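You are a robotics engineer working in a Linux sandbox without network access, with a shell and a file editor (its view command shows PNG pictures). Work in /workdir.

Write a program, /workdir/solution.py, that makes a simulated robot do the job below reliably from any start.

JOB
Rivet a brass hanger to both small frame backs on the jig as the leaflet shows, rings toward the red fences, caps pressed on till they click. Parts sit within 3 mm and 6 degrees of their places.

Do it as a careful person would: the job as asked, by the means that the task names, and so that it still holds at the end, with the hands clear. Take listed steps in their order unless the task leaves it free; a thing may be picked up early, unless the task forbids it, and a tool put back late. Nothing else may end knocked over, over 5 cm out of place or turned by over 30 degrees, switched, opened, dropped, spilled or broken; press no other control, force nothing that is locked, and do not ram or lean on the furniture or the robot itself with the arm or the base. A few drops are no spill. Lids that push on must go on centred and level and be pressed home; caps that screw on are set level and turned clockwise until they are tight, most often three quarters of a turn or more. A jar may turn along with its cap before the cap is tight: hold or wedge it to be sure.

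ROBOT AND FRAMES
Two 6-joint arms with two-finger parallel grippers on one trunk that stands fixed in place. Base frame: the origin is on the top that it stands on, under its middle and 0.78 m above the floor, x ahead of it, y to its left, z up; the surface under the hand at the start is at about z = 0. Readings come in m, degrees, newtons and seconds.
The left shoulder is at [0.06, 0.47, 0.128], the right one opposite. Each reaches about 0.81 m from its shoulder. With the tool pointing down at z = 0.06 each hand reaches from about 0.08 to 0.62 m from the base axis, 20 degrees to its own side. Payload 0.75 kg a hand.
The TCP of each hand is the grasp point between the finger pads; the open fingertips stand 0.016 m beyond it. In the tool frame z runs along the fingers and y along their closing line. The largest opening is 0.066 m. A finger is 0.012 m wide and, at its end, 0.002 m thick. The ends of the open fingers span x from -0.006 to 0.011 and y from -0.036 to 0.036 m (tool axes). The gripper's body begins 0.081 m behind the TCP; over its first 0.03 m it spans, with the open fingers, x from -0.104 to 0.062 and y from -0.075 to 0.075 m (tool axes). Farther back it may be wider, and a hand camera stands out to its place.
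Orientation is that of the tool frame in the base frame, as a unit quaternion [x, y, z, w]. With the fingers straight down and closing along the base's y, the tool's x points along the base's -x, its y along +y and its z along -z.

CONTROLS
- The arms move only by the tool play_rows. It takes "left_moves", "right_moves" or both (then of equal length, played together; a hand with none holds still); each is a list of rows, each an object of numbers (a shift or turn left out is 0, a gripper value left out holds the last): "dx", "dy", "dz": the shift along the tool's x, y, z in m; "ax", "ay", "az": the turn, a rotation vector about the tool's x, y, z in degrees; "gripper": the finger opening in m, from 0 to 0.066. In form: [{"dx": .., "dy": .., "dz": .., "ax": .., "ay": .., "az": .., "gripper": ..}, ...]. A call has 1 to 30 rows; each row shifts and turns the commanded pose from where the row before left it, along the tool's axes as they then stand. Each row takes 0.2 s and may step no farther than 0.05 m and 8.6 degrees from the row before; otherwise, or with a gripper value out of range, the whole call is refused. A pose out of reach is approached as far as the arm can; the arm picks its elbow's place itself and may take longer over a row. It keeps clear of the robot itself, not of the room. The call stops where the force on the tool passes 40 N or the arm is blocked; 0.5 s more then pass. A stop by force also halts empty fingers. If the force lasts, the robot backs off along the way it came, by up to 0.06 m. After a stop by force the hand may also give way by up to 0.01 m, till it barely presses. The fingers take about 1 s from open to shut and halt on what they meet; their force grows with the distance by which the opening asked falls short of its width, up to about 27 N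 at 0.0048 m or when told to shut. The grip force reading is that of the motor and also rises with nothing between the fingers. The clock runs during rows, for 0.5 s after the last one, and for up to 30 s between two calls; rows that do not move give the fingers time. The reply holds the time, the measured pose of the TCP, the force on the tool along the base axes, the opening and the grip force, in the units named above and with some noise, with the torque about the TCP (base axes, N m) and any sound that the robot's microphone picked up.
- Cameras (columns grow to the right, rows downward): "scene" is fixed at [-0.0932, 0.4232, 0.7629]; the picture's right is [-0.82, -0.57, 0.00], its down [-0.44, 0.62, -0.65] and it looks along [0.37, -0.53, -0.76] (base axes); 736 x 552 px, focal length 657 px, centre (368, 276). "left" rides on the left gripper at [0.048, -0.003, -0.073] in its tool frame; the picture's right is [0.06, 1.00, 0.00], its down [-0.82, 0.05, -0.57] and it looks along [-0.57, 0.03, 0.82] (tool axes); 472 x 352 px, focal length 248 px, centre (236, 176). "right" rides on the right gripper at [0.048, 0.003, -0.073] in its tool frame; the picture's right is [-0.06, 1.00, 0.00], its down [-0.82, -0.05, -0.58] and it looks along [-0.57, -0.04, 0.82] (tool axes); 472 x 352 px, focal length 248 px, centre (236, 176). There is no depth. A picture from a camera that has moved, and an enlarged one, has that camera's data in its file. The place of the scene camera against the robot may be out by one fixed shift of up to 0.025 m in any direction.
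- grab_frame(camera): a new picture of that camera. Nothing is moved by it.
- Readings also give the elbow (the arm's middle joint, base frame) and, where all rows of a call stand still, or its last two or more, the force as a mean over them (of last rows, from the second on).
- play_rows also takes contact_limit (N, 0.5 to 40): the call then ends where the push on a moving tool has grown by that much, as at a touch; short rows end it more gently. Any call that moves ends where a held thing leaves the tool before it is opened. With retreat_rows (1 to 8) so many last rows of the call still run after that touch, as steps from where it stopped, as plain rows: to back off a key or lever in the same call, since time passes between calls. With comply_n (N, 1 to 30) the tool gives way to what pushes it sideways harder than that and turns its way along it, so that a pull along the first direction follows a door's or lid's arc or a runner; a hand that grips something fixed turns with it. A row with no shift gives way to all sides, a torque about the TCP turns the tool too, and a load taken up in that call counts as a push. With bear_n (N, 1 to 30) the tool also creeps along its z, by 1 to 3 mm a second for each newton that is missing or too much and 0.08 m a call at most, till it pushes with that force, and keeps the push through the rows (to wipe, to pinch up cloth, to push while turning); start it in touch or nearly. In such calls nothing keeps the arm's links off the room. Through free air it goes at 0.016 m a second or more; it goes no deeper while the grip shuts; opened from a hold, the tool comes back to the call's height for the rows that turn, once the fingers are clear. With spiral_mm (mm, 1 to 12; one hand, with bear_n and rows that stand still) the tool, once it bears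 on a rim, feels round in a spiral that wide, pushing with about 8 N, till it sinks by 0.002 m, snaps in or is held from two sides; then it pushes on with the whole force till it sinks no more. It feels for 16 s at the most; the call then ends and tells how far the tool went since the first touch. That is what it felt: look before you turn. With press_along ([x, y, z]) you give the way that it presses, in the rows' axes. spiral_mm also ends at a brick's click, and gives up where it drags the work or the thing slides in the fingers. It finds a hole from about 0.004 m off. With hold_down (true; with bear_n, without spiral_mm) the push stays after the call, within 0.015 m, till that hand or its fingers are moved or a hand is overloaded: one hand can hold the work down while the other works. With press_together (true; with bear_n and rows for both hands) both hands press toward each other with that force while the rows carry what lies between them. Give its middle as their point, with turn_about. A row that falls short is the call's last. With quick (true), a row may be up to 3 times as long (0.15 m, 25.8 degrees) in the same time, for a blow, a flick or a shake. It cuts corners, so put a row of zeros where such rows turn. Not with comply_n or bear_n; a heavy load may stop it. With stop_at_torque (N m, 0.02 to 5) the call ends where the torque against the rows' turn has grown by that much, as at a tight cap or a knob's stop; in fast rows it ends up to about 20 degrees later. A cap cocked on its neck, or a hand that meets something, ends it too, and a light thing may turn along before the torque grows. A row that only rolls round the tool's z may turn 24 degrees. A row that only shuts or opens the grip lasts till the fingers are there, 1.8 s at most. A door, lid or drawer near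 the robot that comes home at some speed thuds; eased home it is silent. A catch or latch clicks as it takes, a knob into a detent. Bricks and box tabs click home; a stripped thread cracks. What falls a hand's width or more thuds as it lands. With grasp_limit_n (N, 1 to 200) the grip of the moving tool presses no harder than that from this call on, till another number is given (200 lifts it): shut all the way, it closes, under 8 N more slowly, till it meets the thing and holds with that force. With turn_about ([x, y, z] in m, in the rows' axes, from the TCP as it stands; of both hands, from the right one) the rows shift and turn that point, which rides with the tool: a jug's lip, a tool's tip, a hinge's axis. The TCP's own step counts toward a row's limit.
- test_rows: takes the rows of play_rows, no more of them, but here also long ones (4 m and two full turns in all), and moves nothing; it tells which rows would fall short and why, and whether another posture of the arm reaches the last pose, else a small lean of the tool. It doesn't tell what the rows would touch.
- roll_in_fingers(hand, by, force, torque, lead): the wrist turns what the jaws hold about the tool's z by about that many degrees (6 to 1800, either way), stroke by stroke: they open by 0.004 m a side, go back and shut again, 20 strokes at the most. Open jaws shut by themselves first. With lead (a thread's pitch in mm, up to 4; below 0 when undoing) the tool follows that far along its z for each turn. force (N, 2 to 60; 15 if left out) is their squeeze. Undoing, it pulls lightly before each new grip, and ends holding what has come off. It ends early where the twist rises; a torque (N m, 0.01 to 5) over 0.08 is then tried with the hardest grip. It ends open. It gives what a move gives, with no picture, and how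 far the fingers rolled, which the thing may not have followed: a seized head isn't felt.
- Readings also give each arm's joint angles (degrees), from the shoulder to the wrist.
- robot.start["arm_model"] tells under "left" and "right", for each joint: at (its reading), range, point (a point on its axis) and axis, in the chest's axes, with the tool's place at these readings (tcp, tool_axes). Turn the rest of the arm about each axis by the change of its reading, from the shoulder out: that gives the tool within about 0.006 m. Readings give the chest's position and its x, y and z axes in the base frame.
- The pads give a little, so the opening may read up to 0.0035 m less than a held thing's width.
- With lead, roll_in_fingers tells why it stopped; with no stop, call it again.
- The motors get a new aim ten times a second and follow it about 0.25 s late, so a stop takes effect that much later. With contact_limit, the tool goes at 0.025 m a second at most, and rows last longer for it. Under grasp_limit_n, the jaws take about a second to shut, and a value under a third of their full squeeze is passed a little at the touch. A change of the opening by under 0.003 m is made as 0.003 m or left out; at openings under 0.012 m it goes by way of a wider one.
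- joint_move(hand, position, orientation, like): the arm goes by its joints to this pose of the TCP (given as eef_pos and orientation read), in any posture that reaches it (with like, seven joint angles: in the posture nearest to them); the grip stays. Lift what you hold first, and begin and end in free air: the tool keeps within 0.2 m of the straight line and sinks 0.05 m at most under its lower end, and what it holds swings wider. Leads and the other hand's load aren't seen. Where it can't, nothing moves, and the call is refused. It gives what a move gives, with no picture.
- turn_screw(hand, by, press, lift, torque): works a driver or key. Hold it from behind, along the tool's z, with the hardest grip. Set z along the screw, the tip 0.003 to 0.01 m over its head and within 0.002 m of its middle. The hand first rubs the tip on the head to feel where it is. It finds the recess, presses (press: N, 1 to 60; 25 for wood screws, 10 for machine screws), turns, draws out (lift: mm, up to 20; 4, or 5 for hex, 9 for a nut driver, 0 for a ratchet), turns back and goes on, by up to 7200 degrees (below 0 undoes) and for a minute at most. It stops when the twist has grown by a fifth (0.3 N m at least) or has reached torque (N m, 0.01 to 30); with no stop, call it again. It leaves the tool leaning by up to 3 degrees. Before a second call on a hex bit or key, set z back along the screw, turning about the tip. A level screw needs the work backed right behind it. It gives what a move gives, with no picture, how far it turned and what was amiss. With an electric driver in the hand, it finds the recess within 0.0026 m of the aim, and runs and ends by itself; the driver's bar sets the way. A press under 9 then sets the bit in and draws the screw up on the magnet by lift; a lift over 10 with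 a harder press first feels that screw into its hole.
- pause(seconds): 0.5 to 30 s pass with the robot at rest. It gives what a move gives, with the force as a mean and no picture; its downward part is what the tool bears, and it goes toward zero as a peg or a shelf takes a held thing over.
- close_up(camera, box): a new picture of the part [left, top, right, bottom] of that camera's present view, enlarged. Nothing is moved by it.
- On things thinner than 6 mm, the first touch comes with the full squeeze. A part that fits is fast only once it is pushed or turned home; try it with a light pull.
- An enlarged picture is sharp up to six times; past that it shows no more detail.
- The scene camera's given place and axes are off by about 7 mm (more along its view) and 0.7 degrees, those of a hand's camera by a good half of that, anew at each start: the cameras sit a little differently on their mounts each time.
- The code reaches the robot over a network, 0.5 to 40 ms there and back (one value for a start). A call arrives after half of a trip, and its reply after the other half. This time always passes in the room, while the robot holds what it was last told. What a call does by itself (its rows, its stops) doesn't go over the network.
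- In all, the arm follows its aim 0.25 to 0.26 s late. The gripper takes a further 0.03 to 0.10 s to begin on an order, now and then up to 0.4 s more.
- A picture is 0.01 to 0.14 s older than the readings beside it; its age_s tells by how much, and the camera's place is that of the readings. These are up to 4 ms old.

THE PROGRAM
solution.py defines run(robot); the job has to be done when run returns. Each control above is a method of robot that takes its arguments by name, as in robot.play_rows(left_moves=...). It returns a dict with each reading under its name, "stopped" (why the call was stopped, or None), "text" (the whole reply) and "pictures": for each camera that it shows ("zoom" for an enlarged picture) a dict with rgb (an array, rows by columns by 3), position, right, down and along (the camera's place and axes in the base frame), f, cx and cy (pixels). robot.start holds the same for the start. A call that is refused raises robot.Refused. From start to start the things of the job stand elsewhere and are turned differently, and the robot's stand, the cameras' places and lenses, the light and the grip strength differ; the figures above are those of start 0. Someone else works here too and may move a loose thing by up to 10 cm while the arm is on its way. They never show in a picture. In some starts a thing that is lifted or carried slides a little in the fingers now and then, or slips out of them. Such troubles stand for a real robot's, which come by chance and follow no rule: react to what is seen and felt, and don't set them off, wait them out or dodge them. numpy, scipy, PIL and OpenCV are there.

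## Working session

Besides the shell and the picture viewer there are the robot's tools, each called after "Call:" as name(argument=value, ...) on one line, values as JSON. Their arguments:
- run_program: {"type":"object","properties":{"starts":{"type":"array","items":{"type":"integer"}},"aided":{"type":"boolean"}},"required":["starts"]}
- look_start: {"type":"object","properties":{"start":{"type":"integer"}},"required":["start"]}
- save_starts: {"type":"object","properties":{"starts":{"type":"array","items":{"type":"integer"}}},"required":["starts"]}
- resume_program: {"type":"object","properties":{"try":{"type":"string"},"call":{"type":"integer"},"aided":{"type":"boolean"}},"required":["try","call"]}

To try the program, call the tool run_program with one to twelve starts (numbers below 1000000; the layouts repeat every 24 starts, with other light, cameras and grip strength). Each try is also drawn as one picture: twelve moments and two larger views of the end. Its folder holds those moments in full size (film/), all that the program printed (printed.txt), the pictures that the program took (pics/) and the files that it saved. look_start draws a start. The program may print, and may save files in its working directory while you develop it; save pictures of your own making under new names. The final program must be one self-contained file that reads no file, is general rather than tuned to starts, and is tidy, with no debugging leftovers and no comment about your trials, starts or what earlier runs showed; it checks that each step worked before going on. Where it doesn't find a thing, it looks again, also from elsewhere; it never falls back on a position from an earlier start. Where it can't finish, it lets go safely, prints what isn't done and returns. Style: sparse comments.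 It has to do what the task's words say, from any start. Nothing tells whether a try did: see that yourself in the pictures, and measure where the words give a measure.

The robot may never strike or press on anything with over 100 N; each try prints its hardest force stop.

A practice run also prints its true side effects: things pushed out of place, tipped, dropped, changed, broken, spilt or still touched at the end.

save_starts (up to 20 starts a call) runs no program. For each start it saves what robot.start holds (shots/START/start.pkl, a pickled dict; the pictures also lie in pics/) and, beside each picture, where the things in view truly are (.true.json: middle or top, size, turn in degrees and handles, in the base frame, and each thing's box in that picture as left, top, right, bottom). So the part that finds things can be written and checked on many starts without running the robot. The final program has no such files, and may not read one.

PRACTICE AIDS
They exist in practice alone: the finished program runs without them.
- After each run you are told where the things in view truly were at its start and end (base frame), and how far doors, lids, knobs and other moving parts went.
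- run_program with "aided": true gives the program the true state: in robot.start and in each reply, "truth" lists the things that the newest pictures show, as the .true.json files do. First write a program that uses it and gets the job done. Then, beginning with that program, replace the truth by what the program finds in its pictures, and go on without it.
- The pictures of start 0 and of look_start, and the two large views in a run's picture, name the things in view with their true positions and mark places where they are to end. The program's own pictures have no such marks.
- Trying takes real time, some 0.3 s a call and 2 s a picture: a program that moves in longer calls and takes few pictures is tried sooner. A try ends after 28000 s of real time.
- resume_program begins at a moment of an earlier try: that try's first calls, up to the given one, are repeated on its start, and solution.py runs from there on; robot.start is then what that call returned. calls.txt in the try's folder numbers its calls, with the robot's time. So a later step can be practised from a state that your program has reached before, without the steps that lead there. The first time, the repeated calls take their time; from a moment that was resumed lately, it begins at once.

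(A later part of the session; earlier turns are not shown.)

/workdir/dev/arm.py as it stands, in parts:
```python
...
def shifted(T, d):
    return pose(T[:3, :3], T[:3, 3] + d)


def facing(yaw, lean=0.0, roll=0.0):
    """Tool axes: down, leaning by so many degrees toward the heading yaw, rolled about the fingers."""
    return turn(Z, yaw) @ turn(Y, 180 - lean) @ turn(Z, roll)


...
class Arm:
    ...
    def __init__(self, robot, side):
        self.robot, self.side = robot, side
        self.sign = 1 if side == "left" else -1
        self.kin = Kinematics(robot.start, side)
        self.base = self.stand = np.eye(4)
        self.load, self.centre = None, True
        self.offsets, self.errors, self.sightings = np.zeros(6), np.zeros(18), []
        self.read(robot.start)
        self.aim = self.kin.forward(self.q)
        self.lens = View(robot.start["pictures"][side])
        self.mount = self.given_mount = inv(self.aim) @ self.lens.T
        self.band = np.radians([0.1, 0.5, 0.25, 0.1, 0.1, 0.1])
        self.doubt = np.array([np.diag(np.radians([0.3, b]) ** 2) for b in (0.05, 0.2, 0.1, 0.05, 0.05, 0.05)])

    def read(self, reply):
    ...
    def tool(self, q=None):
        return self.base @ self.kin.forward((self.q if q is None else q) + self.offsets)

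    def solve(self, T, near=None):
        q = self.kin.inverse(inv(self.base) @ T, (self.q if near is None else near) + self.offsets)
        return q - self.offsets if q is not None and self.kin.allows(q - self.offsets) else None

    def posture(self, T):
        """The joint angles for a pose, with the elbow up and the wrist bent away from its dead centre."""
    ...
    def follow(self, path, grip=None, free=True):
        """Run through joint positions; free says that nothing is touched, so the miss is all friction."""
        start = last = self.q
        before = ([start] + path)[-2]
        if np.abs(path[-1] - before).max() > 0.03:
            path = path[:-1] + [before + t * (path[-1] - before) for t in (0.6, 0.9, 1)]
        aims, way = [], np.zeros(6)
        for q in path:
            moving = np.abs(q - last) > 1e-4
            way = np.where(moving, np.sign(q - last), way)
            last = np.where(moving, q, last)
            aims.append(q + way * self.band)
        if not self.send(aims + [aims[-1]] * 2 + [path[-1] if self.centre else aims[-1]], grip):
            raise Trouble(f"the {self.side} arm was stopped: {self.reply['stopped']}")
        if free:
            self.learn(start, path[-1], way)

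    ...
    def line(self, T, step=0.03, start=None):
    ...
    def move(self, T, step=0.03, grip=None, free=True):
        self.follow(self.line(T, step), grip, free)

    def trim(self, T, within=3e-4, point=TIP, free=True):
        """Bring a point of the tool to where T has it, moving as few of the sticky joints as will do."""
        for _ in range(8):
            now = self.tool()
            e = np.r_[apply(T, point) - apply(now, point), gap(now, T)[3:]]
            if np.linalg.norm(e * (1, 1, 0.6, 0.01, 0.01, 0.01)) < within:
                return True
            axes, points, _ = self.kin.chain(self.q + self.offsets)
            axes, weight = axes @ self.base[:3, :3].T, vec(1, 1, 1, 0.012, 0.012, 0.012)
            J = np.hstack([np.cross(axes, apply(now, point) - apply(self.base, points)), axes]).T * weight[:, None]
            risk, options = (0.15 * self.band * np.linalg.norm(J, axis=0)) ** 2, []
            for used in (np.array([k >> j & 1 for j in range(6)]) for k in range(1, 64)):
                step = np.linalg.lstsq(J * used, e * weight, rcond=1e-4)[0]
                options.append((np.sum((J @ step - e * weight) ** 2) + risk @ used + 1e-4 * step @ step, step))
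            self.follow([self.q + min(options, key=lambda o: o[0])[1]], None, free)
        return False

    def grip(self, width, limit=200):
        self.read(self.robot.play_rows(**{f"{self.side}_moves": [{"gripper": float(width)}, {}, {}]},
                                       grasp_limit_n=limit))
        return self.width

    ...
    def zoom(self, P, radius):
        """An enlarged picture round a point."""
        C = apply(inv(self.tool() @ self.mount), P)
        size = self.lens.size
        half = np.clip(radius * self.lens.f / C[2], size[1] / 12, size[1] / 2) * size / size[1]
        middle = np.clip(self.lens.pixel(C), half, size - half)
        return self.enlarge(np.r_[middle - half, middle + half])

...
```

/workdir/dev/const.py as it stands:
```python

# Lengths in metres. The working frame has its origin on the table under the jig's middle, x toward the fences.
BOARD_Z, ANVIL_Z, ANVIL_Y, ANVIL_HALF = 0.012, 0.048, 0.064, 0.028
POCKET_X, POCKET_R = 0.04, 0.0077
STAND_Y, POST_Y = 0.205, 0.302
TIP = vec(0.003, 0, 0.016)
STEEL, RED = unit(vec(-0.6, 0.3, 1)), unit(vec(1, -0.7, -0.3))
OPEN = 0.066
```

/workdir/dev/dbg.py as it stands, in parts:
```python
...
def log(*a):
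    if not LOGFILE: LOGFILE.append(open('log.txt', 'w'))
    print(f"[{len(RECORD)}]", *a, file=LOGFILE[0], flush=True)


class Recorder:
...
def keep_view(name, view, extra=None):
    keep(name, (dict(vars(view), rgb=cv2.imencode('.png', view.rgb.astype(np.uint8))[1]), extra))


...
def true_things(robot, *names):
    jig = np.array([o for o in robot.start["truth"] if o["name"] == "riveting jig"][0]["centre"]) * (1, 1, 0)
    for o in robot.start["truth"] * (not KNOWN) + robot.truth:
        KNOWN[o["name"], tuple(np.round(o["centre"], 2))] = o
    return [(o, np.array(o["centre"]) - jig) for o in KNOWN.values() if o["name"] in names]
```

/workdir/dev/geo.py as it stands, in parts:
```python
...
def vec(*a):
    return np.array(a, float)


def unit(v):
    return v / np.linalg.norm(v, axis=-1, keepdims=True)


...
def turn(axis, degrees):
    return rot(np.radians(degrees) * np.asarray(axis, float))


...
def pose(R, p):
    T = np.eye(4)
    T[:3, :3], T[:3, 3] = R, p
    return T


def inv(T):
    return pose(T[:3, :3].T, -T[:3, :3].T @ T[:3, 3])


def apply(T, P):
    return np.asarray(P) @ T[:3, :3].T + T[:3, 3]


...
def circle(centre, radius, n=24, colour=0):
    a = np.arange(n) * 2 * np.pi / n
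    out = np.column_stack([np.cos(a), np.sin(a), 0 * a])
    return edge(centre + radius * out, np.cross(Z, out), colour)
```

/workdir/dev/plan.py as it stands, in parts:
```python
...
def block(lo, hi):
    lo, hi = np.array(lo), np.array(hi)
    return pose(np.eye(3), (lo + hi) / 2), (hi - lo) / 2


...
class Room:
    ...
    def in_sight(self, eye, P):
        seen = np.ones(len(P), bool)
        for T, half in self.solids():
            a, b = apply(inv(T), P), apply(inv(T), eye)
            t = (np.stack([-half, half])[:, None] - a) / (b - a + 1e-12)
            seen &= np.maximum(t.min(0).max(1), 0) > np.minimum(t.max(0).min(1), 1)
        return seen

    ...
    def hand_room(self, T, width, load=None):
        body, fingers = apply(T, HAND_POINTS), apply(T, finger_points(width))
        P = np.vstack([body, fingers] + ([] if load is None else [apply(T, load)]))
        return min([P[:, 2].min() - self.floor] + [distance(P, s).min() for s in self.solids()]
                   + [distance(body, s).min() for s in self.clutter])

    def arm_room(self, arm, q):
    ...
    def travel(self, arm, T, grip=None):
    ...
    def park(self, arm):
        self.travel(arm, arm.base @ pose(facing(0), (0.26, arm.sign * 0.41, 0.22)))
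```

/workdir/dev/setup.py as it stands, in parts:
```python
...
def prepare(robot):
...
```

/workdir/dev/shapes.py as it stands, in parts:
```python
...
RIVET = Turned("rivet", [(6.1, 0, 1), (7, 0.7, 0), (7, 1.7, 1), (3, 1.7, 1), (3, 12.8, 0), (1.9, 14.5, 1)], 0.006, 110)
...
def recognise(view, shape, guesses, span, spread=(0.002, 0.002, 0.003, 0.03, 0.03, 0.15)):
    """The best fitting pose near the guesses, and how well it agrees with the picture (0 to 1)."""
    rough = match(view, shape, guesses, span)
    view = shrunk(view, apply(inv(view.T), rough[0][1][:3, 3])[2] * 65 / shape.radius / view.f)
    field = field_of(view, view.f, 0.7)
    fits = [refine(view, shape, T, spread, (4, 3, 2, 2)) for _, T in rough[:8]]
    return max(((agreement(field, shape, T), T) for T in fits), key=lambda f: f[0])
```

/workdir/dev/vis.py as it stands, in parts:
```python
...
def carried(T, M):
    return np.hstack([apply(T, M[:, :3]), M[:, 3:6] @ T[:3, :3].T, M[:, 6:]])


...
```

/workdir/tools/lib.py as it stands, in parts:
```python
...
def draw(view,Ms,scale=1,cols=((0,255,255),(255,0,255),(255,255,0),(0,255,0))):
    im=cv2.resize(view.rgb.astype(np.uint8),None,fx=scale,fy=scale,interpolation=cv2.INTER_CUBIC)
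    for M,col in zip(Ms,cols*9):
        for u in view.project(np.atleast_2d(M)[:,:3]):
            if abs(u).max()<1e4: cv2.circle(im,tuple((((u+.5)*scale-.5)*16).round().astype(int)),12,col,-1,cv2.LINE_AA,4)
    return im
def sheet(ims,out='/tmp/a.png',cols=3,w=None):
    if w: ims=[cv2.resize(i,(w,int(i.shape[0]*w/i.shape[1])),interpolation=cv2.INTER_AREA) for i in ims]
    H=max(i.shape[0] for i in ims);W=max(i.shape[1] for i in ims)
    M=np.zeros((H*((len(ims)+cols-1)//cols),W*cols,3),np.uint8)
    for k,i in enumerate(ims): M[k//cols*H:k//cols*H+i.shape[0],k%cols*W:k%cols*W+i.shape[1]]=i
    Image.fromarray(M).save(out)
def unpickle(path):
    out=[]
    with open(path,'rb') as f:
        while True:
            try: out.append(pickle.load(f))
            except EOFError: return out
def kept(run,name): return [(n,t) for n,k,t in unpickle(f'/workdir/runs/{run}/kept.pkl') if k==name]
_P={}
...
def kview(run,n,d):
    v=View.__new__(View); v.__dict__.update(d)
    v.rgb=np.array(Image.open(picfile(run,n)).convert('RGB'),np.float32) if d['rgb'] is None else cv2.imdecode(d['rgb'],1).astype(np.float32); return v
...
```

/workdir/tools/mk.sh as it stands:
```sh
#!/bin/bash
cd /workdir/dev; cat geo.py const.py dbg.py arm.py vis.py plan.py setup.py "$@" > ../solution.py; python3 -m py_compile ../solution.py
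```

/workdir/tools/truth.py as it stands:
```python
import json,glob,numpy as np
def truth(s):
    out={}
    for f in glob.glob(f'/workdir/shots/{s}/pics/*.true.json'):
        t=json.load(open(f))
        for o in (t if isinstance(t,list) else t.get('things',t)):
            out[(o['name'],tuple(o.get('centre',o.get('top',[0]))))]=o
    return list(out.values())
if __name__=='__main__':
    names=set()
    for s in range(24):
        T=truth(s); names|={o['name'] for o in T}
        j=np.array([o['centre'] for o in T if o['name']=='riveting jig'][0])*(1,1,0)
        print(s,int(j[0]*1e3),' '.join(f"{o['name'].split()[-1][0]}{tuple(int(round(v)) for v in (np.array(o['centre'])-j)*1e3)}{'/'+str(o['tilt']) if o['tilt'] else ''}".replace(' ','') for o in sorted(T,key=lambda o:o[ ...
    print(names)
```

View /tmp/a.png

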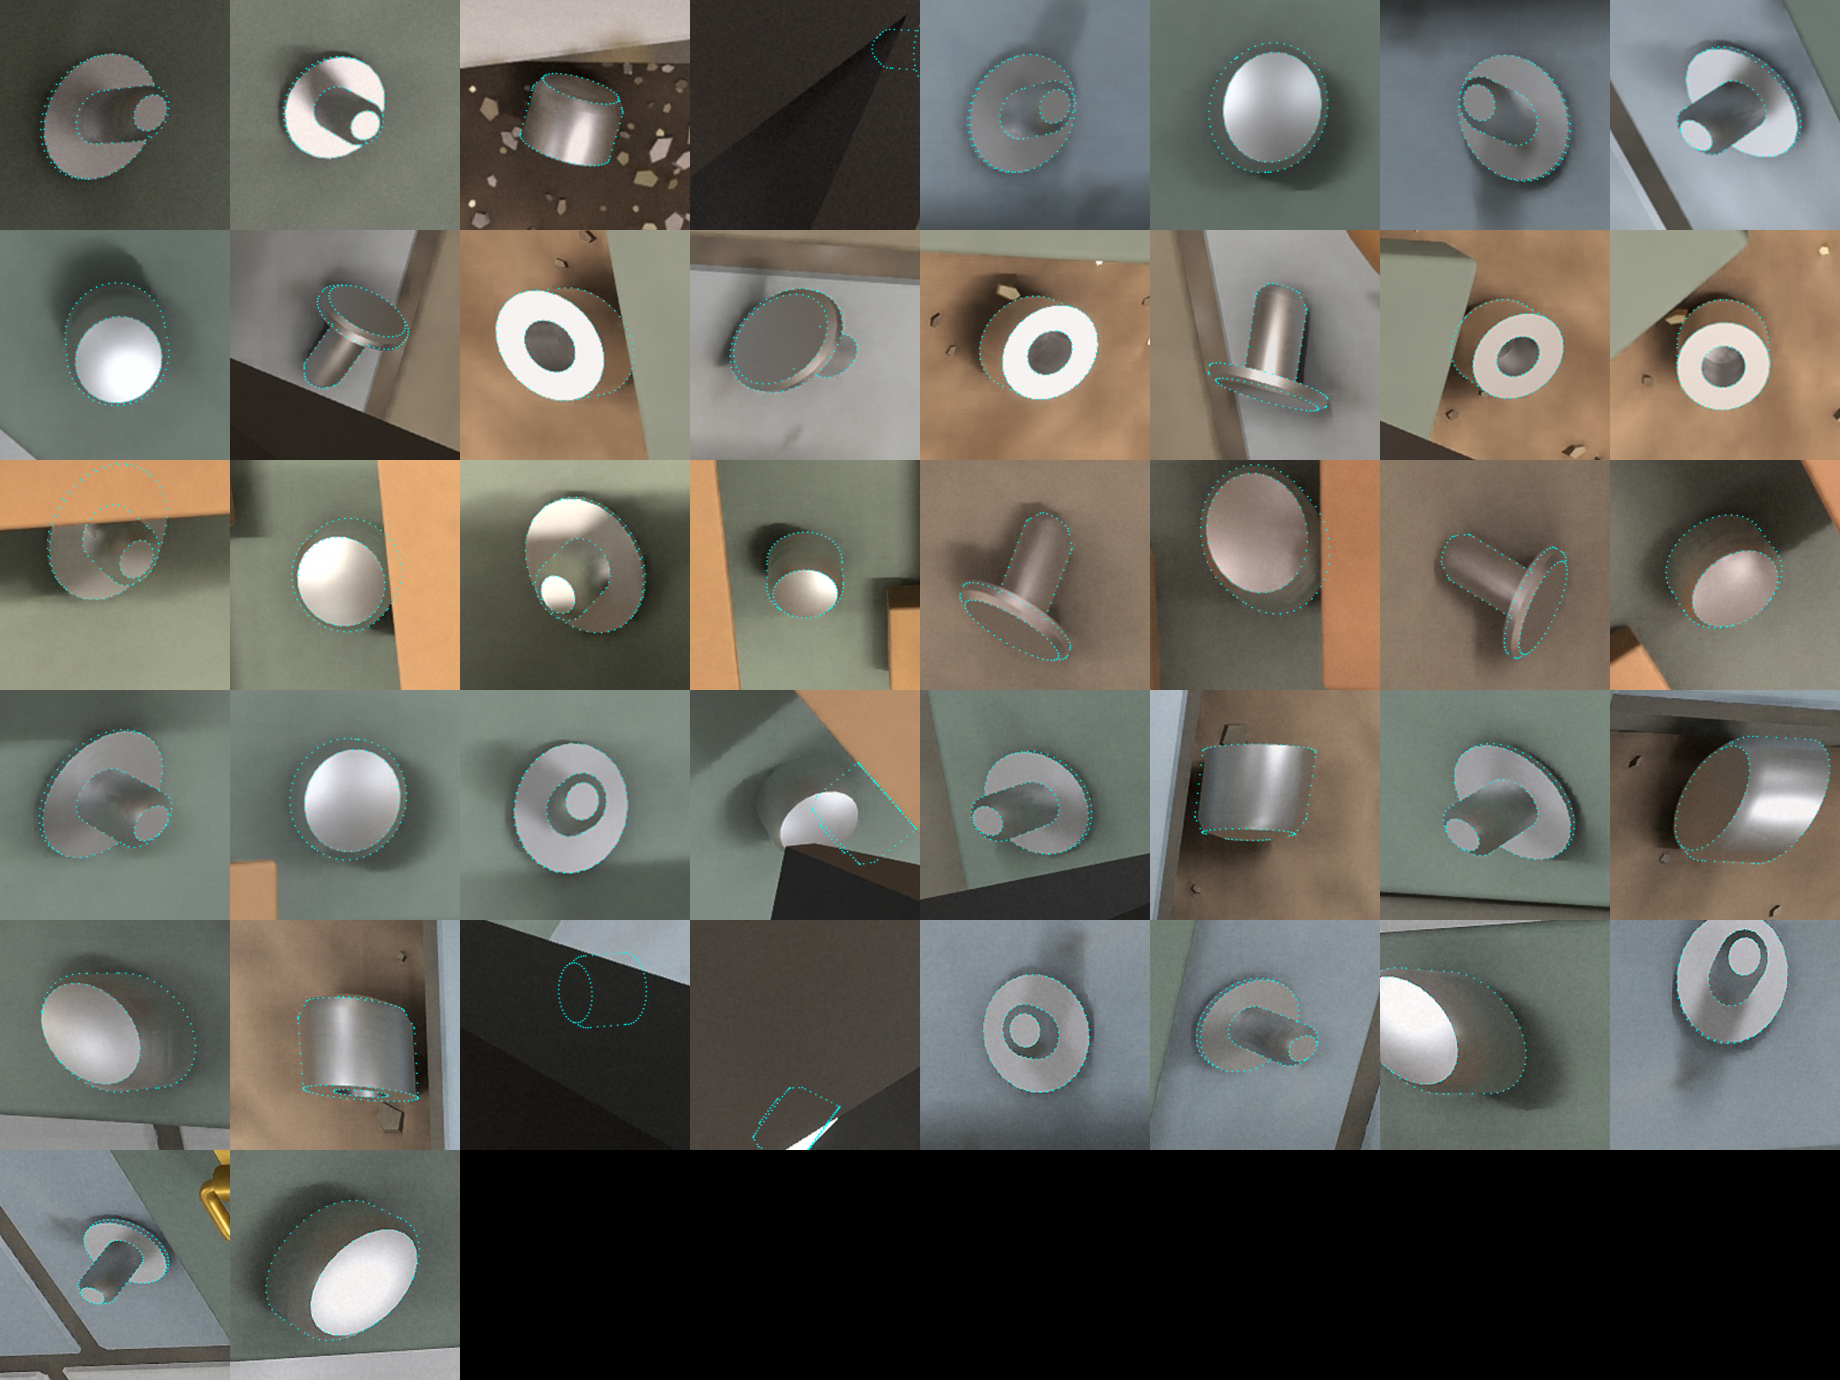

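```bash
cd /workdir; cat dev/x2.py; python3 - <<'E'
exec(open('/workdir/tools/lib.py').read())
R=unpickle('runs/014_start3/record.pkl')
for r in R[1:60]:
    if r[0]=='play_rows': print({k:v for k,v in r[2].items() if k not in('pictures','truth')}); break
E
```

```text
def run(robot):
    robot = Recorder(robot)
    left, arm = Arm(robot, "left"), Arm(robot, "right")
    log(robot.grab_frame(camera="left").keys())
    T = pose(facing(0), (0.325, -0.124, 0.1))
    arm.move(T)
    rng = np.random.default_rng(1)
    for centre, up, tilt in ((True, 0.004, 0.7), (False, 0.004, 0.7), (True, 0.008, 1.5), (False, 0.008, 1.5)):
        arm.centre = centre
        out, drops = [], []
        for k in range(5):
            G = shifted(T, rng.normal(size=3) * 0.001)
            R = turn(unit(vec(1, 1, 1)), tilt * 1.7) @ G[:3, :3]
            H = pose(R, apply(G, TIP) + up * Z - R @ TIP)
            for i in range(4):
                arm.follow([arm.solve(H)] * 2 + [arm.solve(G)])
                out.append((apply(arm.tool(), TIP) - apply(G, TIP)) * 1e3)
            A = arm.tool()
            arm.move(shifted(A, -0.003 * Z), step=0.0015)
            drops.append((apply(arm.tool(), TIP) - apply(A, TIP)) * 1e3)
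        out = np.array(out)
        log(centre, up, "rms", np.sqrt((out ** 2).mean(0)), "band", np.degrees(arm.band)); log(out.T); log(np.array(drops).T)
{'stopped': None, 'text': "clock: 3.0\nleft_eef_pos: [0.2585, 0.4084, 0.2514]\nleft_orientation: [-0.001, 1.0, -0.003, 0.004]\nleft_force: [1.3, -1.3, 2.6]\nleft_moment: [0.09, 0.2, 0.0]\nleft_gripper_width: 0.066\nleft_grip_force: 0.0\nleft_joint angles: [17.0, -28.8, 0.0, 112.8, 0.2, 95.5, 17.1]\nleft_elbow: [-0.028, 0.4971, 0.42]\nright_eef_pos: [0.2764, -0.0811, 0.2814]\nright_orientation: [-0.002, 1.0, -0.006, -0.003]\nright_force: [-0.6, 0.0, -0.3]\nright_moment: [0.03, -0.04, -0.01]\nright_gripper_width: 0.066\nright_grip_force: 0.1\nright_joint angles: [60.9, 21.0, 0.0, 50.7, 0.0, 109.1, 60.6]\nright_elbow: [0.139, -0.328, 0.3871]\nleft joints allow a turn about the tool's z of: [190.0, -150.0]\nchest position: [-0.0002, 0.0001, 0.1279]\nchest axes: [[1.0, 0.0, 0.0], [0.0, 1.0, 0.0], [0.0, 0.0, 1.0]]", 'clock': 3.0, 'left_eef_pos': [0.2585, 0.4084, 0.2514], 'left_orientation': [-0.001, 1.0, -0.003, 0.004], 'left_force': [1.3, -1.3, 2.6], 'left_moment': [0.09, 0.2, 0.0], 'left_gripper_width': 0.066, 'left_grip_force': 0.0, 'left_joint angles': [17.0, -28.8, 0.0, 112.8, 0.2, 95.5, 17.1], 'left_elbow': [-0.028, 0.4971, 0.42], 'right_eef_pos': [0.2764, -0.0811, 0.2814], 'right_orientation': [-0.002, 1.0, -0.006, -0.003], 'right_force': [-0.6, 0.0, -0.3], 'right_moment': [0.03, -0.04, -0.01], 'right_gripper_width': 0.066, 'right_grip_force': 0.1, 'right_joint angles': [60.9, 21.0, 0.0, 50.7, 0.0, 109.1, 60.6], 'right_elbow': [0.139, -0.328, 0.3871], "left joints allow a turn about the tool's z of": [190.0, -150.0], 'chest position': [-0.0002, 0.0001, 0.1279], 'chest axes': [[1.0, 0.0, 0.0], [0.0, 1.0, 0.0], [0.0, 0.0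, 1.0]]}
```

```bash
cd /workdir; python3 - <<'E'
s=open('dev/arm.py').read()
a=s.index('    def trim('); b=s.index('    def grip(')
s=s[:a]+'''    def trim(self, T, within=5e-4, point=TIP, hop=0.008):
        """Bring a point of the tool to where T has it; small steps stick, so each try is a hop that moves all joints."""
        R = turn(unit(vec(1, 1, 1)), 300 * hop) @ T[:3, :3]
        away = self.solve(pose(R, apply(T, point) + hop * Z - R @ point))
        for k in range(12):
            miss = apply(self.tool(), point) - apply(T, point)
            if np.linalg.norm(miss * (1, 1, 0.5)) < within * (1 + k / 10):
                log("trim", k, miss * 1e3)
                return
            self.follow([away] * 2 * (away is not None) + self.line(T, 1))
        log("trim failed", miss * 1e3)

'''+s[b:]
s=s.replace("self.load, self.centre = None, True","self.load = None")
s=s.replace("aims + [aims[-1]] * 2 + [path[-1] if self.centre else aims[-1]]","aims + [aims[-1]] * 3")
s=s.replace('''def facing(''','''def tip_at(R, P, point=TIP):
    return pose(R, P - R @ point)


def facing(''')
open('dev/arm.py','w').write(s)
E
cat > dev/small.py <<'E'


class Ring:
    """A round edge, such as the rim of a pocket."""

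    def __init__(self, radius):
        self.middle, self.radius, self.rim = np.zeros(3), 0.011, circle(np.zeros(3), radius, 60)

    def edges(self, T, eye):
        return carried(T, self.rim)


POCKET = Ring(POCKET_R)
POCKET_Z = ANVIL_Z - 0.002


def feasible(room, arm, T, width, margin=0.002):
    """The room that the hand has at T, up to 0.012; None where the pose will not do."""
    free = room.hand_room(T, width)
    q = arm.posture(T) if free > margin else None
    if q is None or arm.solve(shifted(T, 0.04 * Z), q) is None or room.arm_room(arm, q) < 0.005:
        return None
    return min(free, 0.012)


def pinch(shape, T, yaw, lean):
    """The tool pose that holds a standing part by its waist."""
    low = 0.0045 if shape is RIVET else 0.003
    return tip_at(facing(yaw, lean), T[:3, 3] + (low + 0.005 * abs(np.sin(np.radians(lean)))) * Z)
E
cat > dev/x4.py <<'E'


def run(robot):
    robot = Recorder(robot)
    room = prepare(robot)
    for s in (-1, 1):
        room.loose[s] = block((-0.09, s * STAND_Y - 0.05, 0.048), (0.09, s * STAND_Y + 0.05, 0.051))
    room.floor = -0.01
    for arm in room.arms:
        s = arm.sign
        for o, P in true_things(robot, "press rivet"):
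            if s * P[1] < 0 or o["tilt"]:
                continue
            T = pose(np.eye(3), P - 0.007 * Z)
            options = []
            for yaw in range(0, 360, 15):
                for lean in (0, 10, -10, 20, -20, 30, -30):
                    G = pinch(RIVET, T, yaw, lean)
                    free = feasible(room, arm, G, 0.018, 0.001)
                    if free is not None and room.in_sight((shifted(G, 0.02 * Z) @ arm.mount)[:3, 3], np.array([P]))[0]:
                        options.append((free - 1e-4 * abs(lean) - 1e-3 * abs(arm.posture(G)[5]), yaw, lean))
            _, yaw, lean = max(options)
            log("pick", arm.side, P, yaw, lean)
            room.travel(arm, shifted(pinch(RIVET, T, yaw, lean), 0.025 * Z), grip=0.018)
            v = arm.zoom(apply(T, RIVET.middle), 0.016)
            score, T = recognise(v, RIVET, [T], 0.006); keep_view("pre", v, T)
            log("seen", score, T[:3, 3])
            G = pinch(RIVET, T, yaw, lean)
            arm.move(shifted(G, 0.004 * Z), 0.01)
            arm.trim(shifted(G, 0.004 * Z), 8e-4)
            arm.move(G, 0.002)
            v = arm.zoom(apply(T, RIVET.middle), 0.016)
            score, T = recognise(v, RIVET, [T], 0.003); keep_view("at", v, T)
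            H = inv(arm.tool()) @ T
            log("at", score, T[:3, 3], (H[:3, 3] - TIP) * 1e3)
            log("width", arm.grip(0, 12), arm.reply["text"][-300:])
            H[1, 3] = 0
            arm.move(shifted(arm.tool(), 0.03 * Z), 0.01)
            v = arm.zoom(apply(arm.tool() @ H, RIVET.middle), 0.016)
            score, T = recognise(v, RIVET, [arm.tool() @ H], 0.003); keep_view("held", v, T)
            H = inv(arm.tool()) @ T
            log("held", score, (H[:3, 3] - TIP) * 1e3, T[:3, 2])
            seat = pose(np.eye(3), (POCKET_X, s * ANVIL_Y, POCKET_Z))
            options = []
            for yaw in range(0, 360, 15):
                G = tip_at(facing(yaw, lean), seat[:3, 3], H[:3, 3])
                free = feasible(room, arm, G, 0.018, 0.001)
                if free is not None:
                    options.append((free - 1e-3 * abs(arm.posture(G)[5]), yaw))
            yaw = max(options)[1]
            R = facing(yaw, lean)
            arm.load = apply(H, np.vstack(RIVET.rims)[::5, :3])
            room.travel(arm, tip_at(R, seat[:3, 3] + 0.03 * Z, H[:3, 3]))
            v = arm.zoom(seat[:3, 3] + 0.012 * Z, 0.025)
            score, T = recognise(v, RIVET, [arm.tool() @ H], 0.003)
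            H = inv(arm.tool()) @ T
            log("held", score, (H[:3, 3] - TIP) * 1e3, T[:3, 2])
            score, S = recognise(v, POCKET, [shifted(seat, 0.002 * Z)], 0.004, (0.002, 0.002, 0.001, 1e-5, 1e-5, 1e-5)); keep_view("over", v, (T, S))
            log("pocket", score, S[:3, 3] * 1e3)
            G = tip_at(R, S[:3, 3] + 0.002 * Z, H[:3, 3])
            arm.move(G, 0.01)
            arm.trim(G, 5e-4, H[:3, 3])
            keep_view("near", arm.zoom(S[:3, 3], 0.016), (arm.tool() @ H, S))
            arm.move(shifted(G, -0.006 * Z), 0.002, free=False)
            log("down", (apply(arm.tool(), H[:3, 3]) - S[:3, 3]) * 1e3, arm.force)
            keep_view("down", arm.zoom(S[:3, 3], 0.016), (arm.tool() @ H, S))
            arm.grip(0.018)
            arm.load = None
            arm.move(shifted(arm.tool(), 0.03 * Z), 0.01)
            v = arm.zoom(S[:3, 3], 0.016)
            score, T = recognise(v, RIVET, [shifted(S, -0.002 * Z)], 0.003); keep_view("after", v, (T, S))
            log("after", score, (T[:3, 3] - S[:3, 3]) * 1e3, T[:3, 2], true_things(robot, "press rivet"))
        room.park(arm)
E
tools/mk.sh shapes.py search.py small.py x4.py; python3 tools/truth.py | head -24
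```

```text
0 285 r(-168,237,5)/110 r(-101,-368,5)/110
1 285 r(54,373,7) r(-123,-255,19)
2 285 r(24,143,19) r(-112,-172,19)
3 285 r(-109,278,19) r(-77,-358,7)
4 285 r(-136,305,19) r(-12,-401,7)
5 285 r(-85,265,19) r(-150,-103,7)
6 285 r(-2,360,5)/110
7 335 r(-138,81,19) r(-134,-39,19)
8 285 r(-136,264,19) r(-134,-8,19)
9 335 r(37,366,5)/110 r(-52,-372,7)
10 285 r(58,300,19) r(-139,-31,19)
11 285 r(-131,377,5)/110 r(-99,-209,19)
12 335 r(-134,354,7) r(-91,-351,7)
13 285 r(-24,378,7) r(-72,-334,19)
14 285 r(-60,276,19) r(-118,-184,19)
15 285 r(-115,279,19) r(-29,-141,19)
16 285 r(-105,148,19) r(-95,-390,7)
17 285 r(-167,120,5)/110 r(-112,-271,19)
18 285 r(-120,261,19)
19 335 r(-118,287,19) r(-16,-377,7)
20 285 r(-126,296,19) r(34,-357,7)
21 285 r(51,265,19) r(-65,-326,19)
22 285 r(52,312,19) r(20,-402,7)
23 285 r(-134,218,19) r(-161,-153,5)/110
```

Call:
run_program(starts=[2,3,15,21], aided=true)

```text
start 2: the program crashed; ended at 181 s after 77 calls; force stops 0; side effects: rv rivet2 is still touched; picture: runs/015_start2/film.png
truly, at the start (base frame, m): press rivet middle [0.309, 0.083, 0.019], turned 169.0 degrees; small frame back middle [0.285, 0.145, 0.05], turned -90.0 degrees; brass hanger middle [0.284, 0.242, 0.027], turned -90.0 degrees; press rivet middle [0.173, -0.232, 0.019], turned -21.0 degrees; small frame back middle [0.285, -0.265, 0.05], turned 90.0 degrees; brass hanger middle [0.283, -0.362, 0.027], turned -90.0 degrees; rivet cap middle [0.4, 0.096, 0.017], turned 156.0 degrees; riveting jig middle [0.285, -0.06, 0.035], turned -90.0 degrees; mortar crumb middle [0.437, 0.209, -0.004], turned -90.0 degrees; riveting board middle [0.285, -0.06, 0.024], turned -90.0 degrees; rubber stamp middle [0.21, 0.34, 0.039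], turned -75.0 degrees; tile shard middle [0.512, 0.117, -0.004], turned -90.0 degrees; riveting leaflet middle [0.54, -0.16, 0.133], turned -90.0 degrees; tile shard middle [0.391, 0.403, -0.004], turned -90.0 degrees; mortar lump middle [0.445, 0.409, -0.002], turned -90.0 degrees; mortar lump middle [0.397, 0.474, 0.004], turned -90.0 degrees
truly, at the end (base frame, m): press rivet middle [0.325, 0.004, 0.054], turned 140.0 degrees; small frame back middle [0.285, 0.145, 0.05], turned -90.0 degrees; brass hanger middle [0.284, 0.242, 0.027], turned -90.0 degrees; press rivet middle [0.172, -0.235, 0.049], turned -20.0 degrees; small frame back middle [0.285, -0.265, 0.05], turned 90.0 degrees; rivet cap middle [0.4, 0.096, 0.017], turned 156.0 degrees; rivet cap middle [0.393, -0.232, 0.017], turned -161.0 degrees; riveting board middle [0.285, -0.06, 0.024], turned -90.0 degrees; rubber stamp middle [0.21, 0.34, 0.039], turned -75.0 degrees; riveting jig middle [0.285, -0.06, 0.035], turned -90.0 degrees; ink pad middle [0.24, 0.49, 0.008], turned -90.0 degrees; tile shard middle [0.391, 0.403, -0.004], turned -90.0 degrees; mortar lump middle [0.397, 0.474, 0.004], turned -90.0 degrees; mortar lump middle [0.445, 0.409, -0.002], turned -90.0 degrees; mortar lump middle [0.538, 0.439, 0.011], turned -90.0 degrees; riveting leaflet middle [0.54, -0.16, 0.133], turned -90.0 degrees
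Traceback (most recent call last):
  File "solution.py", line 936, in run
    yaw = max(options)[1]
          ~~~^^^^^^^^^
ValueError: max() iterable argument is empty

start 3: the program crashed; ended at 133 s after 51 calls; force stops 0; side effects: rv rivet1 is still touched; picture: runs/015_start3/film.png
truly, at the start (base frame, m): press rivet middle [0.176, 0.218, 0.019], turned 78.0 degrees; small frame back middle [0.285, 0.145, 0.05], turned -90.0 degrees; brass hanger middle [0.284, 0.242, 0.027], turned -90.0 degrees; press rivet middle [0.208, -0.418, 0.007], turned -84.0 degrees; small frame back middle [0.285, -0.265, 0.05], turned 90.0 degrees; brass hanger middle [0.284, -0.362, 0.027], turned -90.0 degrees; rivet cap middle [0.454, 0.124, 0.0], turned 76.0 degrees; rivet cap middle [0.403, -0.273, 0.017], turned 106.0 degrees; riveting jig middle [0.285, -0.06, 0.035], turned -90.0 degrees; riveting board middle [0.285, -0.06, 0.024], turned -90.0 degrees; rubber stamp middle [0.21, 0.34, 0.039], turned -75.0 degrees; mortar crumb middle [0.437, 0.209, -0.004], turned -90.0 degrees; tile shard middle [0.391, 0.403, -0.004], turned -90.0 degrees; riveting leaflet middle [0.54, -0.16, 0.133], turned -90.0 degrees; tile shard middle [0.512, 0.118, -0.004], turned -90.0 degrees; mortar lump middle [0.397, 0.474, 0.004], turned -90.0 degrees
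truly, at the end (base frame, m): press rivet middle [0.175, 0.22, 0.046], turned 76.0 degrees; small frame back middle [0.285, 0.145, 0.05], turned -90.0 degrees; brass hanger middle [0.284, 0.242, 0.027], turned -90.0 degrees; press rivet middle [0.208, -0.418, 0.007], turned -84.0 degrees; small frame back middle [0.285, -0.265, 0.05], turned 90.0 degrees; brass hanger middle [0.284, -0.362, 0.027], turned -90.0 degrees; rivet cap middle [0.454, 0.124, 0.0], turned 76.0 degrees; rivet cap middle [0.403, -0.273, 0.017], turned 106.0 degrees; rubber stamp middle [0.21, 0.34, 0.039], turned -75.0 degrees; mortar crumb middle [0.437, 0.209, -0.004], turned -90.0 degrees; riveting board middle [0.285, -0.06, 0.024], turned -90.0 degrees; riveting jig middle [0.285, -0.06, 0.035], turned -90.0 degrees; wooden caddy middle [0.48, -0.523, 0.033], turned -65.0 degrees; picture hanger middle [0.519, -0.459, 0.017], turned -90.0 degrees; picture hanger middle [0.525, -0.48, 0.01], turned -138.0 degrees; tile shard middle [0.512, 0.118, -0.004], turned -90.0 degrees
Traceback (most recent call last):
  File "solution.py", line 936, in run
    yaw = max(options)[1]
          ~~~^^^^^^^^^
ValueError: max() iterable argument is empty

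start 15: the program crashed; ended at 136 s after 52 calls; force stops 0; side effects: rv rivet1 is still touched; picture: runs/015_start15/film.png
truly, at the start (base frame, m): press rivet middle [0.17, 0.219, 0.019], turned -143.0 degrees; small frame back middle [0.285, 0.145, 0.05], turned -90.0 degrees; brass hanger middle [0.284, 0.242, 0.027], turned -90.0 degrees; press rivet middle [0.256, -0.201, 0.019], turned -166.0 degrees; small frame back middle [0.285, -0.265, 0.05], turned 90.0 degrees; brass hanger middle [0.284, -0.362, 0.027], turned -90.0 degrees; rivet cap middle [0.35, 0.227, 0.017], turned -155.0 degrees; rivet cap middle [0.416, -0.367, 0.017], turned -156.0 degrees; riveting jig middle [0.285, -0.06, 0.035], turned -90.0 degrees; riveting board middle [0.285, -0.06, 0.024], turned -90.0 degrees; rubber stamp middle [0.21, 0.34, 0.039], turned -75.0 degrees; mortar crumb middle [0.437, 0.209, -0.004], turned -90.0 degrees; tile shard middle [0.391, 0.403, -0.004], turned -90.0 degrees; riveting leaflet middle [0.54, -0.16, 0.133], turned -90.0 degrees; mortar lump middle [0.445, 0.409, -0.002], turned -90.0 degrees; tile shard middle [0.512, 0.118, -0.004], turned -90.0 degrees
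truly, at the end (base frame, m): press rivet middle [0.169, 0.22, 0.047], turned -143.0 degrees; small frame back middle [0.285, 0.145, 0.05], turned -90.0 degrees; brass hanger middle [0.284, 0.242, 0.027], turned -90.0 degrees; press rivet middle [0.256, -0.201, 0.019], turned -166.0 degrees; small frame back middle [0.285, -0.265, 0.05], turned 90.0 degrees; brass hanger middle [0.284, -0.362, 0.027], turned -90.0 degrees; rivet cap middle [0.35, 0.227, 0.017], turned -155.0 degrees; rivet cap middle [0.416, -0.367, 0.017], turned -156.0 degrees; rubber stamp middle [0.21, 0.34, 0.039], turned -75.0 degrees; tile shard middle [0.391, 0.403, -0.004], turned -90.0 degrees; ink pad middle [0.24, 0.49, 0.008], turned -90.0 degrees; riveting board middle [0.285, -0.06, 0.024], turned -90.0 degrees; riveting jig middle [0.285, -0.06, 0.035], turned -90.0 degrees; wooden caddy middle [0.48, -0.523, 0.033], turned -65.0 degrees; picture hanger middle [0.519, -0.459, 0.017], turned -90.0 degrees; mortar lump middle [0.445, 0.409, -0.002], turned -90.0 degrees
Traceback (most recent call last):
  File "solution.py", line 936, in run
    yaw = max(options)[1]
          ~~~^^^^^^^^^
ValueError: max() iterable argument is empty

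start 21: the program crashed; ended at 143 s after 55 calls; force stops 0; side effects: rv rivet1 is still touched; picture: runs/015_start21/film.png
truly, at the start (base frame, m): press rivet middle [0.336, 0.205, 0.019], turned -137.0 degrees; small frame back middle [0.285, 0.145, 0.05], turned -90.0 degrees; brass hanger middle [0.284, 0.242, 0.027], turned -90.0 degrees; press rivet middle [0.22, -0.386, 0.019], turned 61.0 degrees; small frame back middle [0.285, -0.265, 0.05], turned 90.0 degrees; brass hanger middle [0.283, -0.362, 0.027], turned -90.0 degrees; rivet cap middle [0.415, 0.175, 0.017], turned -70.0 degrees; rivet cap middle [0.402, -0.222, 0.017], turned -102.0 degrees; riveting jig middle [0.285, -0.06, 0.035], turned -90.0 degrees; riveting board middle [0.285, -0.06, 0.024], turned -90.0 degrees; riveting leaflet middle [0.54, -0.16, 0.133], turned -90.0 degrees; rubber stamp middle [0.21, 0.34, 0.039], turned -75.0 degrees; mortar crumb middle [0.437, 0.209, -0.004], turned -90.0 degrees; tile shard middle [0.391, 0.403, -0.004], turned -90.0 degrees; tile shard middle [0.512, 0.117, -0.004], turned -90.0 degrees; ink pad middle [0.24, 0.49, 0.008], turned -90.0 degrees
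truly, at the end (base frame, m): press rivet middle [0.323, 0.205, 0.043], turned -155.0 degrees; small frame back middle [0.285, 0.184, 0.04], turned -90.0 degrees; brass hanger middle [0.284, 0.242, 0.027], turned -90.0 degrees; press rivet middle [0.22, -0.386, 0.019], turned 61.0 degrees; small frame back middle [0.285, -0.265, 0.05], turned 90.0 degrees; brass hanger middle [0.283, -0.362, 0.027], turned -90.0 degrees; rivet cap middle [0.402, -0.222, 0.017], turned -102.0 degrees; mortar crumb middle [0.437, 0.209, -0.004], turned -90.0 degrees; mortar crumb middle [0.401, 0.315, -0.005], turned -90.0 degrees; riveting jig middle [0.285, -0.06, 0.035], turned -90.0 degrees; riveting board middle [0.285, -0.06, 0.024], turned -90.0 degrees; wooden caddy middle [0.48, -0.523, 0.033], turned -66.0 degrees; picture hanger middle [0.519, -0.46, 0.017], turned -90.0 degrees; picture hanger middle [0.525, -0.48, 0.01], turned -138.0 degrees; wood offcut middle [0.501, -0.564, 0.014], turned -78.0 degrees; pencil stub middle [0.537, -0.582, 0.01], turned 119.0 degrees
Traceback (most recent call last):
  File "solution.py", line 936, in run
    yaw = max(options)[1]
          ~~~^^^^^^^^^
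ValueError: max() iterable argument is empty
```

```bash
cd /workdir; for s in 2 3 15 21; do echo == $s; grep -v sight runs/015_start$s/log.txt | cut -c1-420 | grep -v "^left_\|^right_\|^chest\|^left joints"; done
```

```text
== 2
[14] resync right [-0.33 -0.07  0.07  0.63 -0.36 -1.01]
[25] right offsets [-0.01 -0.55  0.12  1.78 -1.87 -0.85] mount [ 2.18 -2.36  1.86] [-0.38 -0.07 -0.09] base [288.42 -55.7    1.09] [-0.05  0.43 -0.36] band [0.1  0.57 0.23 0.1  0.1  0.1 ]
[29] resync left [-0.31 -0.99  1.73  0.16 -1.17 -0.29]
[37] skip -25 70 -90
[42] left offsets [-0.05  0.06  0.25 -0.08  0.23 -0.13] mount [-1.69 -0.15  1.54] [ 0.02 -0.11 -0.05] base [283.91 -59.21  -1.48] [-0.1  -0.14 -0.11] band [0.1  0.43 0.21 0.09 0.09 0.1 ]
[43] resync left [ 1.21  0.86 -0.48 -1.12  0.34  1.3 ]
[43] pick left [0.02 0.14 0.02] 270 -20
[44] resync left [ 0.18 -1.1   0.71  0.43 -0.51  0.09]
[45] seen 0.76081777 [0.02 0.14 0.01]
[50] trim 4 [-0.69  0.7   0.07]
[52] at 0.6035014 [0.02 0.14 0.01] [-2.56 -0.67  5.79]
[53] width 0.0051 .0659
[55] held 0.40109667 [-2.37  0.1   5.09] [-0.01 -0.    1.  ]
[57] held 0.364899 [-2.27  0.    4.98] [-0. -0.  1.]
[57] pocket 0.3402103 [40.31 63.39 48.58]
[60] trim 2 [ 0.34 -0.04 -0.3 ]
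[62] down [ 1.01 -1.86  1.36] [ 2.81 -6.68 -0.41]
[66] after 0.58436096 [ 0.3  -1.4  -1.52] [0.   0.03 1.  ] [({'name': 'press rivet', 'centre': [0.309, 0.083, 0.019], 'size': [0.014, 0.014, 0.014], 'yaw': 169.0, 'tilt': 0, 'foot_top_z': [0.012, 0.027]}, array([0.02, 0.14, 0.02])), ({'name': 'press rivet', 'centre': [0.173, -0.232, 0.019], 'size': [0.014, 0.014, 0.014], 'yaw': -21.0, 'tilt': 0, 'foot_top_z': [0.012, 0.027]}, array([-0.11, -0.17,  0.02])), ({'name': 
[67] resync left [ 1.91  0.75 -0.17 -1.29  0.06  2.  ]
[67] pick right [-0.11 -0.17  0.02] 0 0
[69] seen 0.7392405 [-0.11 -0.17  0.01]
[72] trim 2 [0.54 0.2  0.24]
[74] at 0.46525922 [-0.11 -0.17  0.01] [1.02 0.19 3.89]
[75] width 0.0048 .0048
right joints allow a turn about the tool's z of: [110.0, -240.0]
[77] held 0.25478694 [0.26 0.16 2.99] [-0. -0.  1.]
== 3
[25] right offsets [ 0.18 -0.35 -0.56 -2.4   1.26 -1.18] mount [-4.53  2.92 -7.94] [0.25 0.27 0.2 ] base [289.08 -63.64   3.39] [-0.11  0.65  0.61] band [0.11 0.57 0.24 0.08 0.1  0.1 ]
[29] resync left [-0.09 -0.62  1.04  0.02 -0.12  0.15]
[37] skip -25 70 -90
[42] left offsets [-0.15  0.03 -0.1   3.71  0.97  1.53] mount [ 2.98 -0.16 -8.33] [ 0.13  0.06 -0.02] base [273.16 -66.72  -1.44] [-0.12 -0.08  1.01] band [0.1  0.45 0.23 0.08 0.1  0.09]
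[43] resync left [ 1.27  0.82 -0.08 -1.33  0.18  1.43]
[43] pick left [-0.11  0.28  0.02] 300 0
[45] seen 0.70422614 [-0.11  0.28  0.01]
[46] trim 0 [-0.11  0.54  0.56]
[48] at 0.62062705 [-0.11  0.28  0.01] [0.5  0.72 4.5 ]
[49] width 0.005 : 0.066
[51] held 0.24312642 [0.59 0.08 2.25] [-0. -0.  1.]
== 15
[25] right offsets [ 0.08 -0.06 -0.09 -1.44  0.98 -0.08] mount [-3.53 -1.15  4.4 ] [0.24 0.13 0.12] base [284.77 -61.89   1.29] [-0.17  0.06  0.32] band [0.1  0.58 0.26 0.1  0.1  0.1 ]
[26] resync right [ 0.92  0.59 -0.16 -0.96  0.24  0.92]
[27] resync left [-0.14 -0.17 -1.33  0.33  0.17 -0.02]
[29] resync left [ 0.06 -1.34  2.69 -0.15 -1.15 -0.02]
[32] resync left [-0.03  1.13 -2.33  0.2   1.46  0.34]
[34] resync left [-0.06 -1.06  0.92 -0.04 -0.7  -0.18]
[37] skip -25 70 -90
[41] left offsets [ 0.16 -0.42  0.25 -3.12 -0.64  2.43] mount [-5.73 -1.41 -5.65] [-0.2   0.12  0.08] base [294.24 -53.6    1.24] [-0.11  0.37 -0.65] band [0.1  0.49 0.26 0.09 0.1  0.1 ]
[42] resync left [ 0.58  0.59  0.07 -0.86  0.23  0.89]
[42] pick left [-0.11  0.28  0.02] 300 0
[44] seen 0.72565836 [-0.12  0.28  0.01]
[47] trim 2 [-0.72 -0.36 -0.45]
[49] at 0.6662042 [-0.12  0.28  0.01] [-1.45  0.6   3.65]
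[50] width 0.005 th: 0.066
[52] held 0.15386109 [-1.7  -1.    1.25] [0.03 0.02 1.  ]
== 21
[26] right offsets [ 0.   -0.4  -0.01  0.17  2.1  -0.34] mount [-2.93  2.32  3.49] [0.08 0.28 0.21] base [278.48 -59.77   0.02] [0.24 0.46 0.04] band [0.1  0.59 0.25 0.09 0.09 0.1 ]
[28] resync left [-0.21 -1.1   0.57  0.35 -0.46 -0.05]
[38] skip -25 70 -90
[43] left offsets [ 0.04  0.01 -0.27  0.41 -0.55  5.37] mount [-0.94 -2.72  2.04] [-0.27  0.17  0.03] base [286.77 -61.02   0.11] [0.03 0.12 0.23] band [0.09 0.52 0.26 0.08 0.1  0.11]
[44] resync left [ 1.15  1.06 -0.64 -1.02  0.64  1.22]
[44] pick left [0.05 0.27 0.02] 315 0
[46] seen 0.5903221 [0.05 0.27 0.01]
[50] trim 3 [0.71 0.4  0.42]
[52] at 0.10202479 [0.05 0.27 0.01] [ 0.52 -2.42  7.15]
[53] width 0.0049 66
[55] held 0.46956682 [ 5.99 -0.06  2.19] [0. 0. 1.]
```

View /workdir/runs/015_start21/film.png

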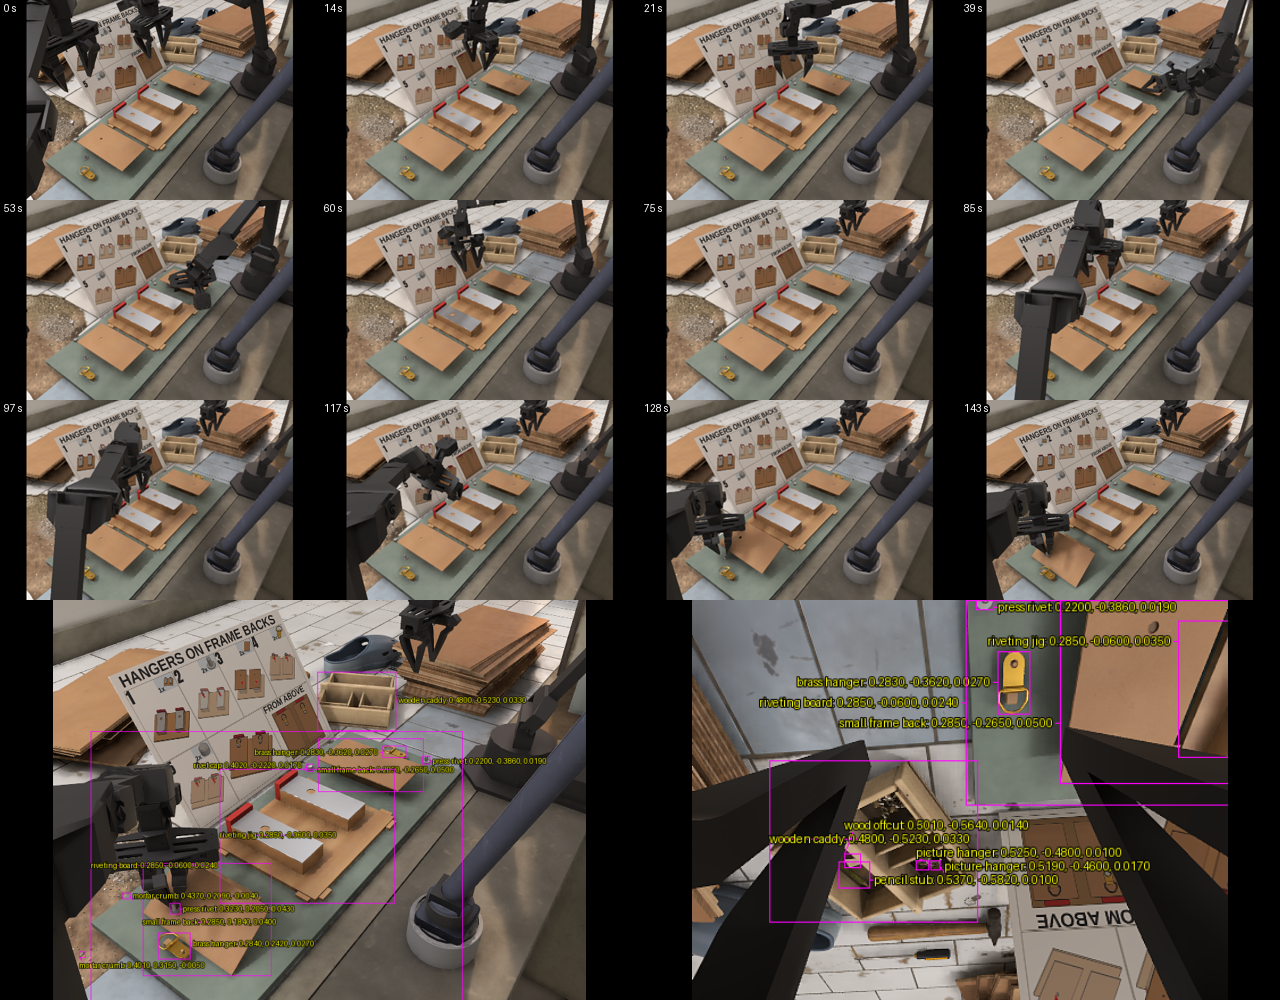

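```bash
cd /workdir; cat > /tmp/v1.py <<'E'
import os; os.environ['MODS']='geo const arm vis plan shapes small'
exec(open('/workdir/tools/lib.py').read())
ims=[]
for run in sys.argv[1:]:
    for n,k,t in unpickle(f'/workdir/runs/{run}/kept.pkl'):
        if k in('pre','at','held','over','near','down','after'):
            d,e=t; v=kview(run,n,d)
            e=e if isinstance(e,tuple) else (e,)
            im=draw(v,[sh.edges(T,v.T[:3,3]) for sh,T in zip((RIVET,POCKET),e)],1)
            cv2.putText(im,f'{run[4:]} {k}',(5,20),0,.7,(255,255,255),2); ims.append(im)
sheet(ims[:16],cols=4,w=470)
E
python3 /tmp/v1.py 015_start2 015_start3 015_start15
```

```text
(no output)
```

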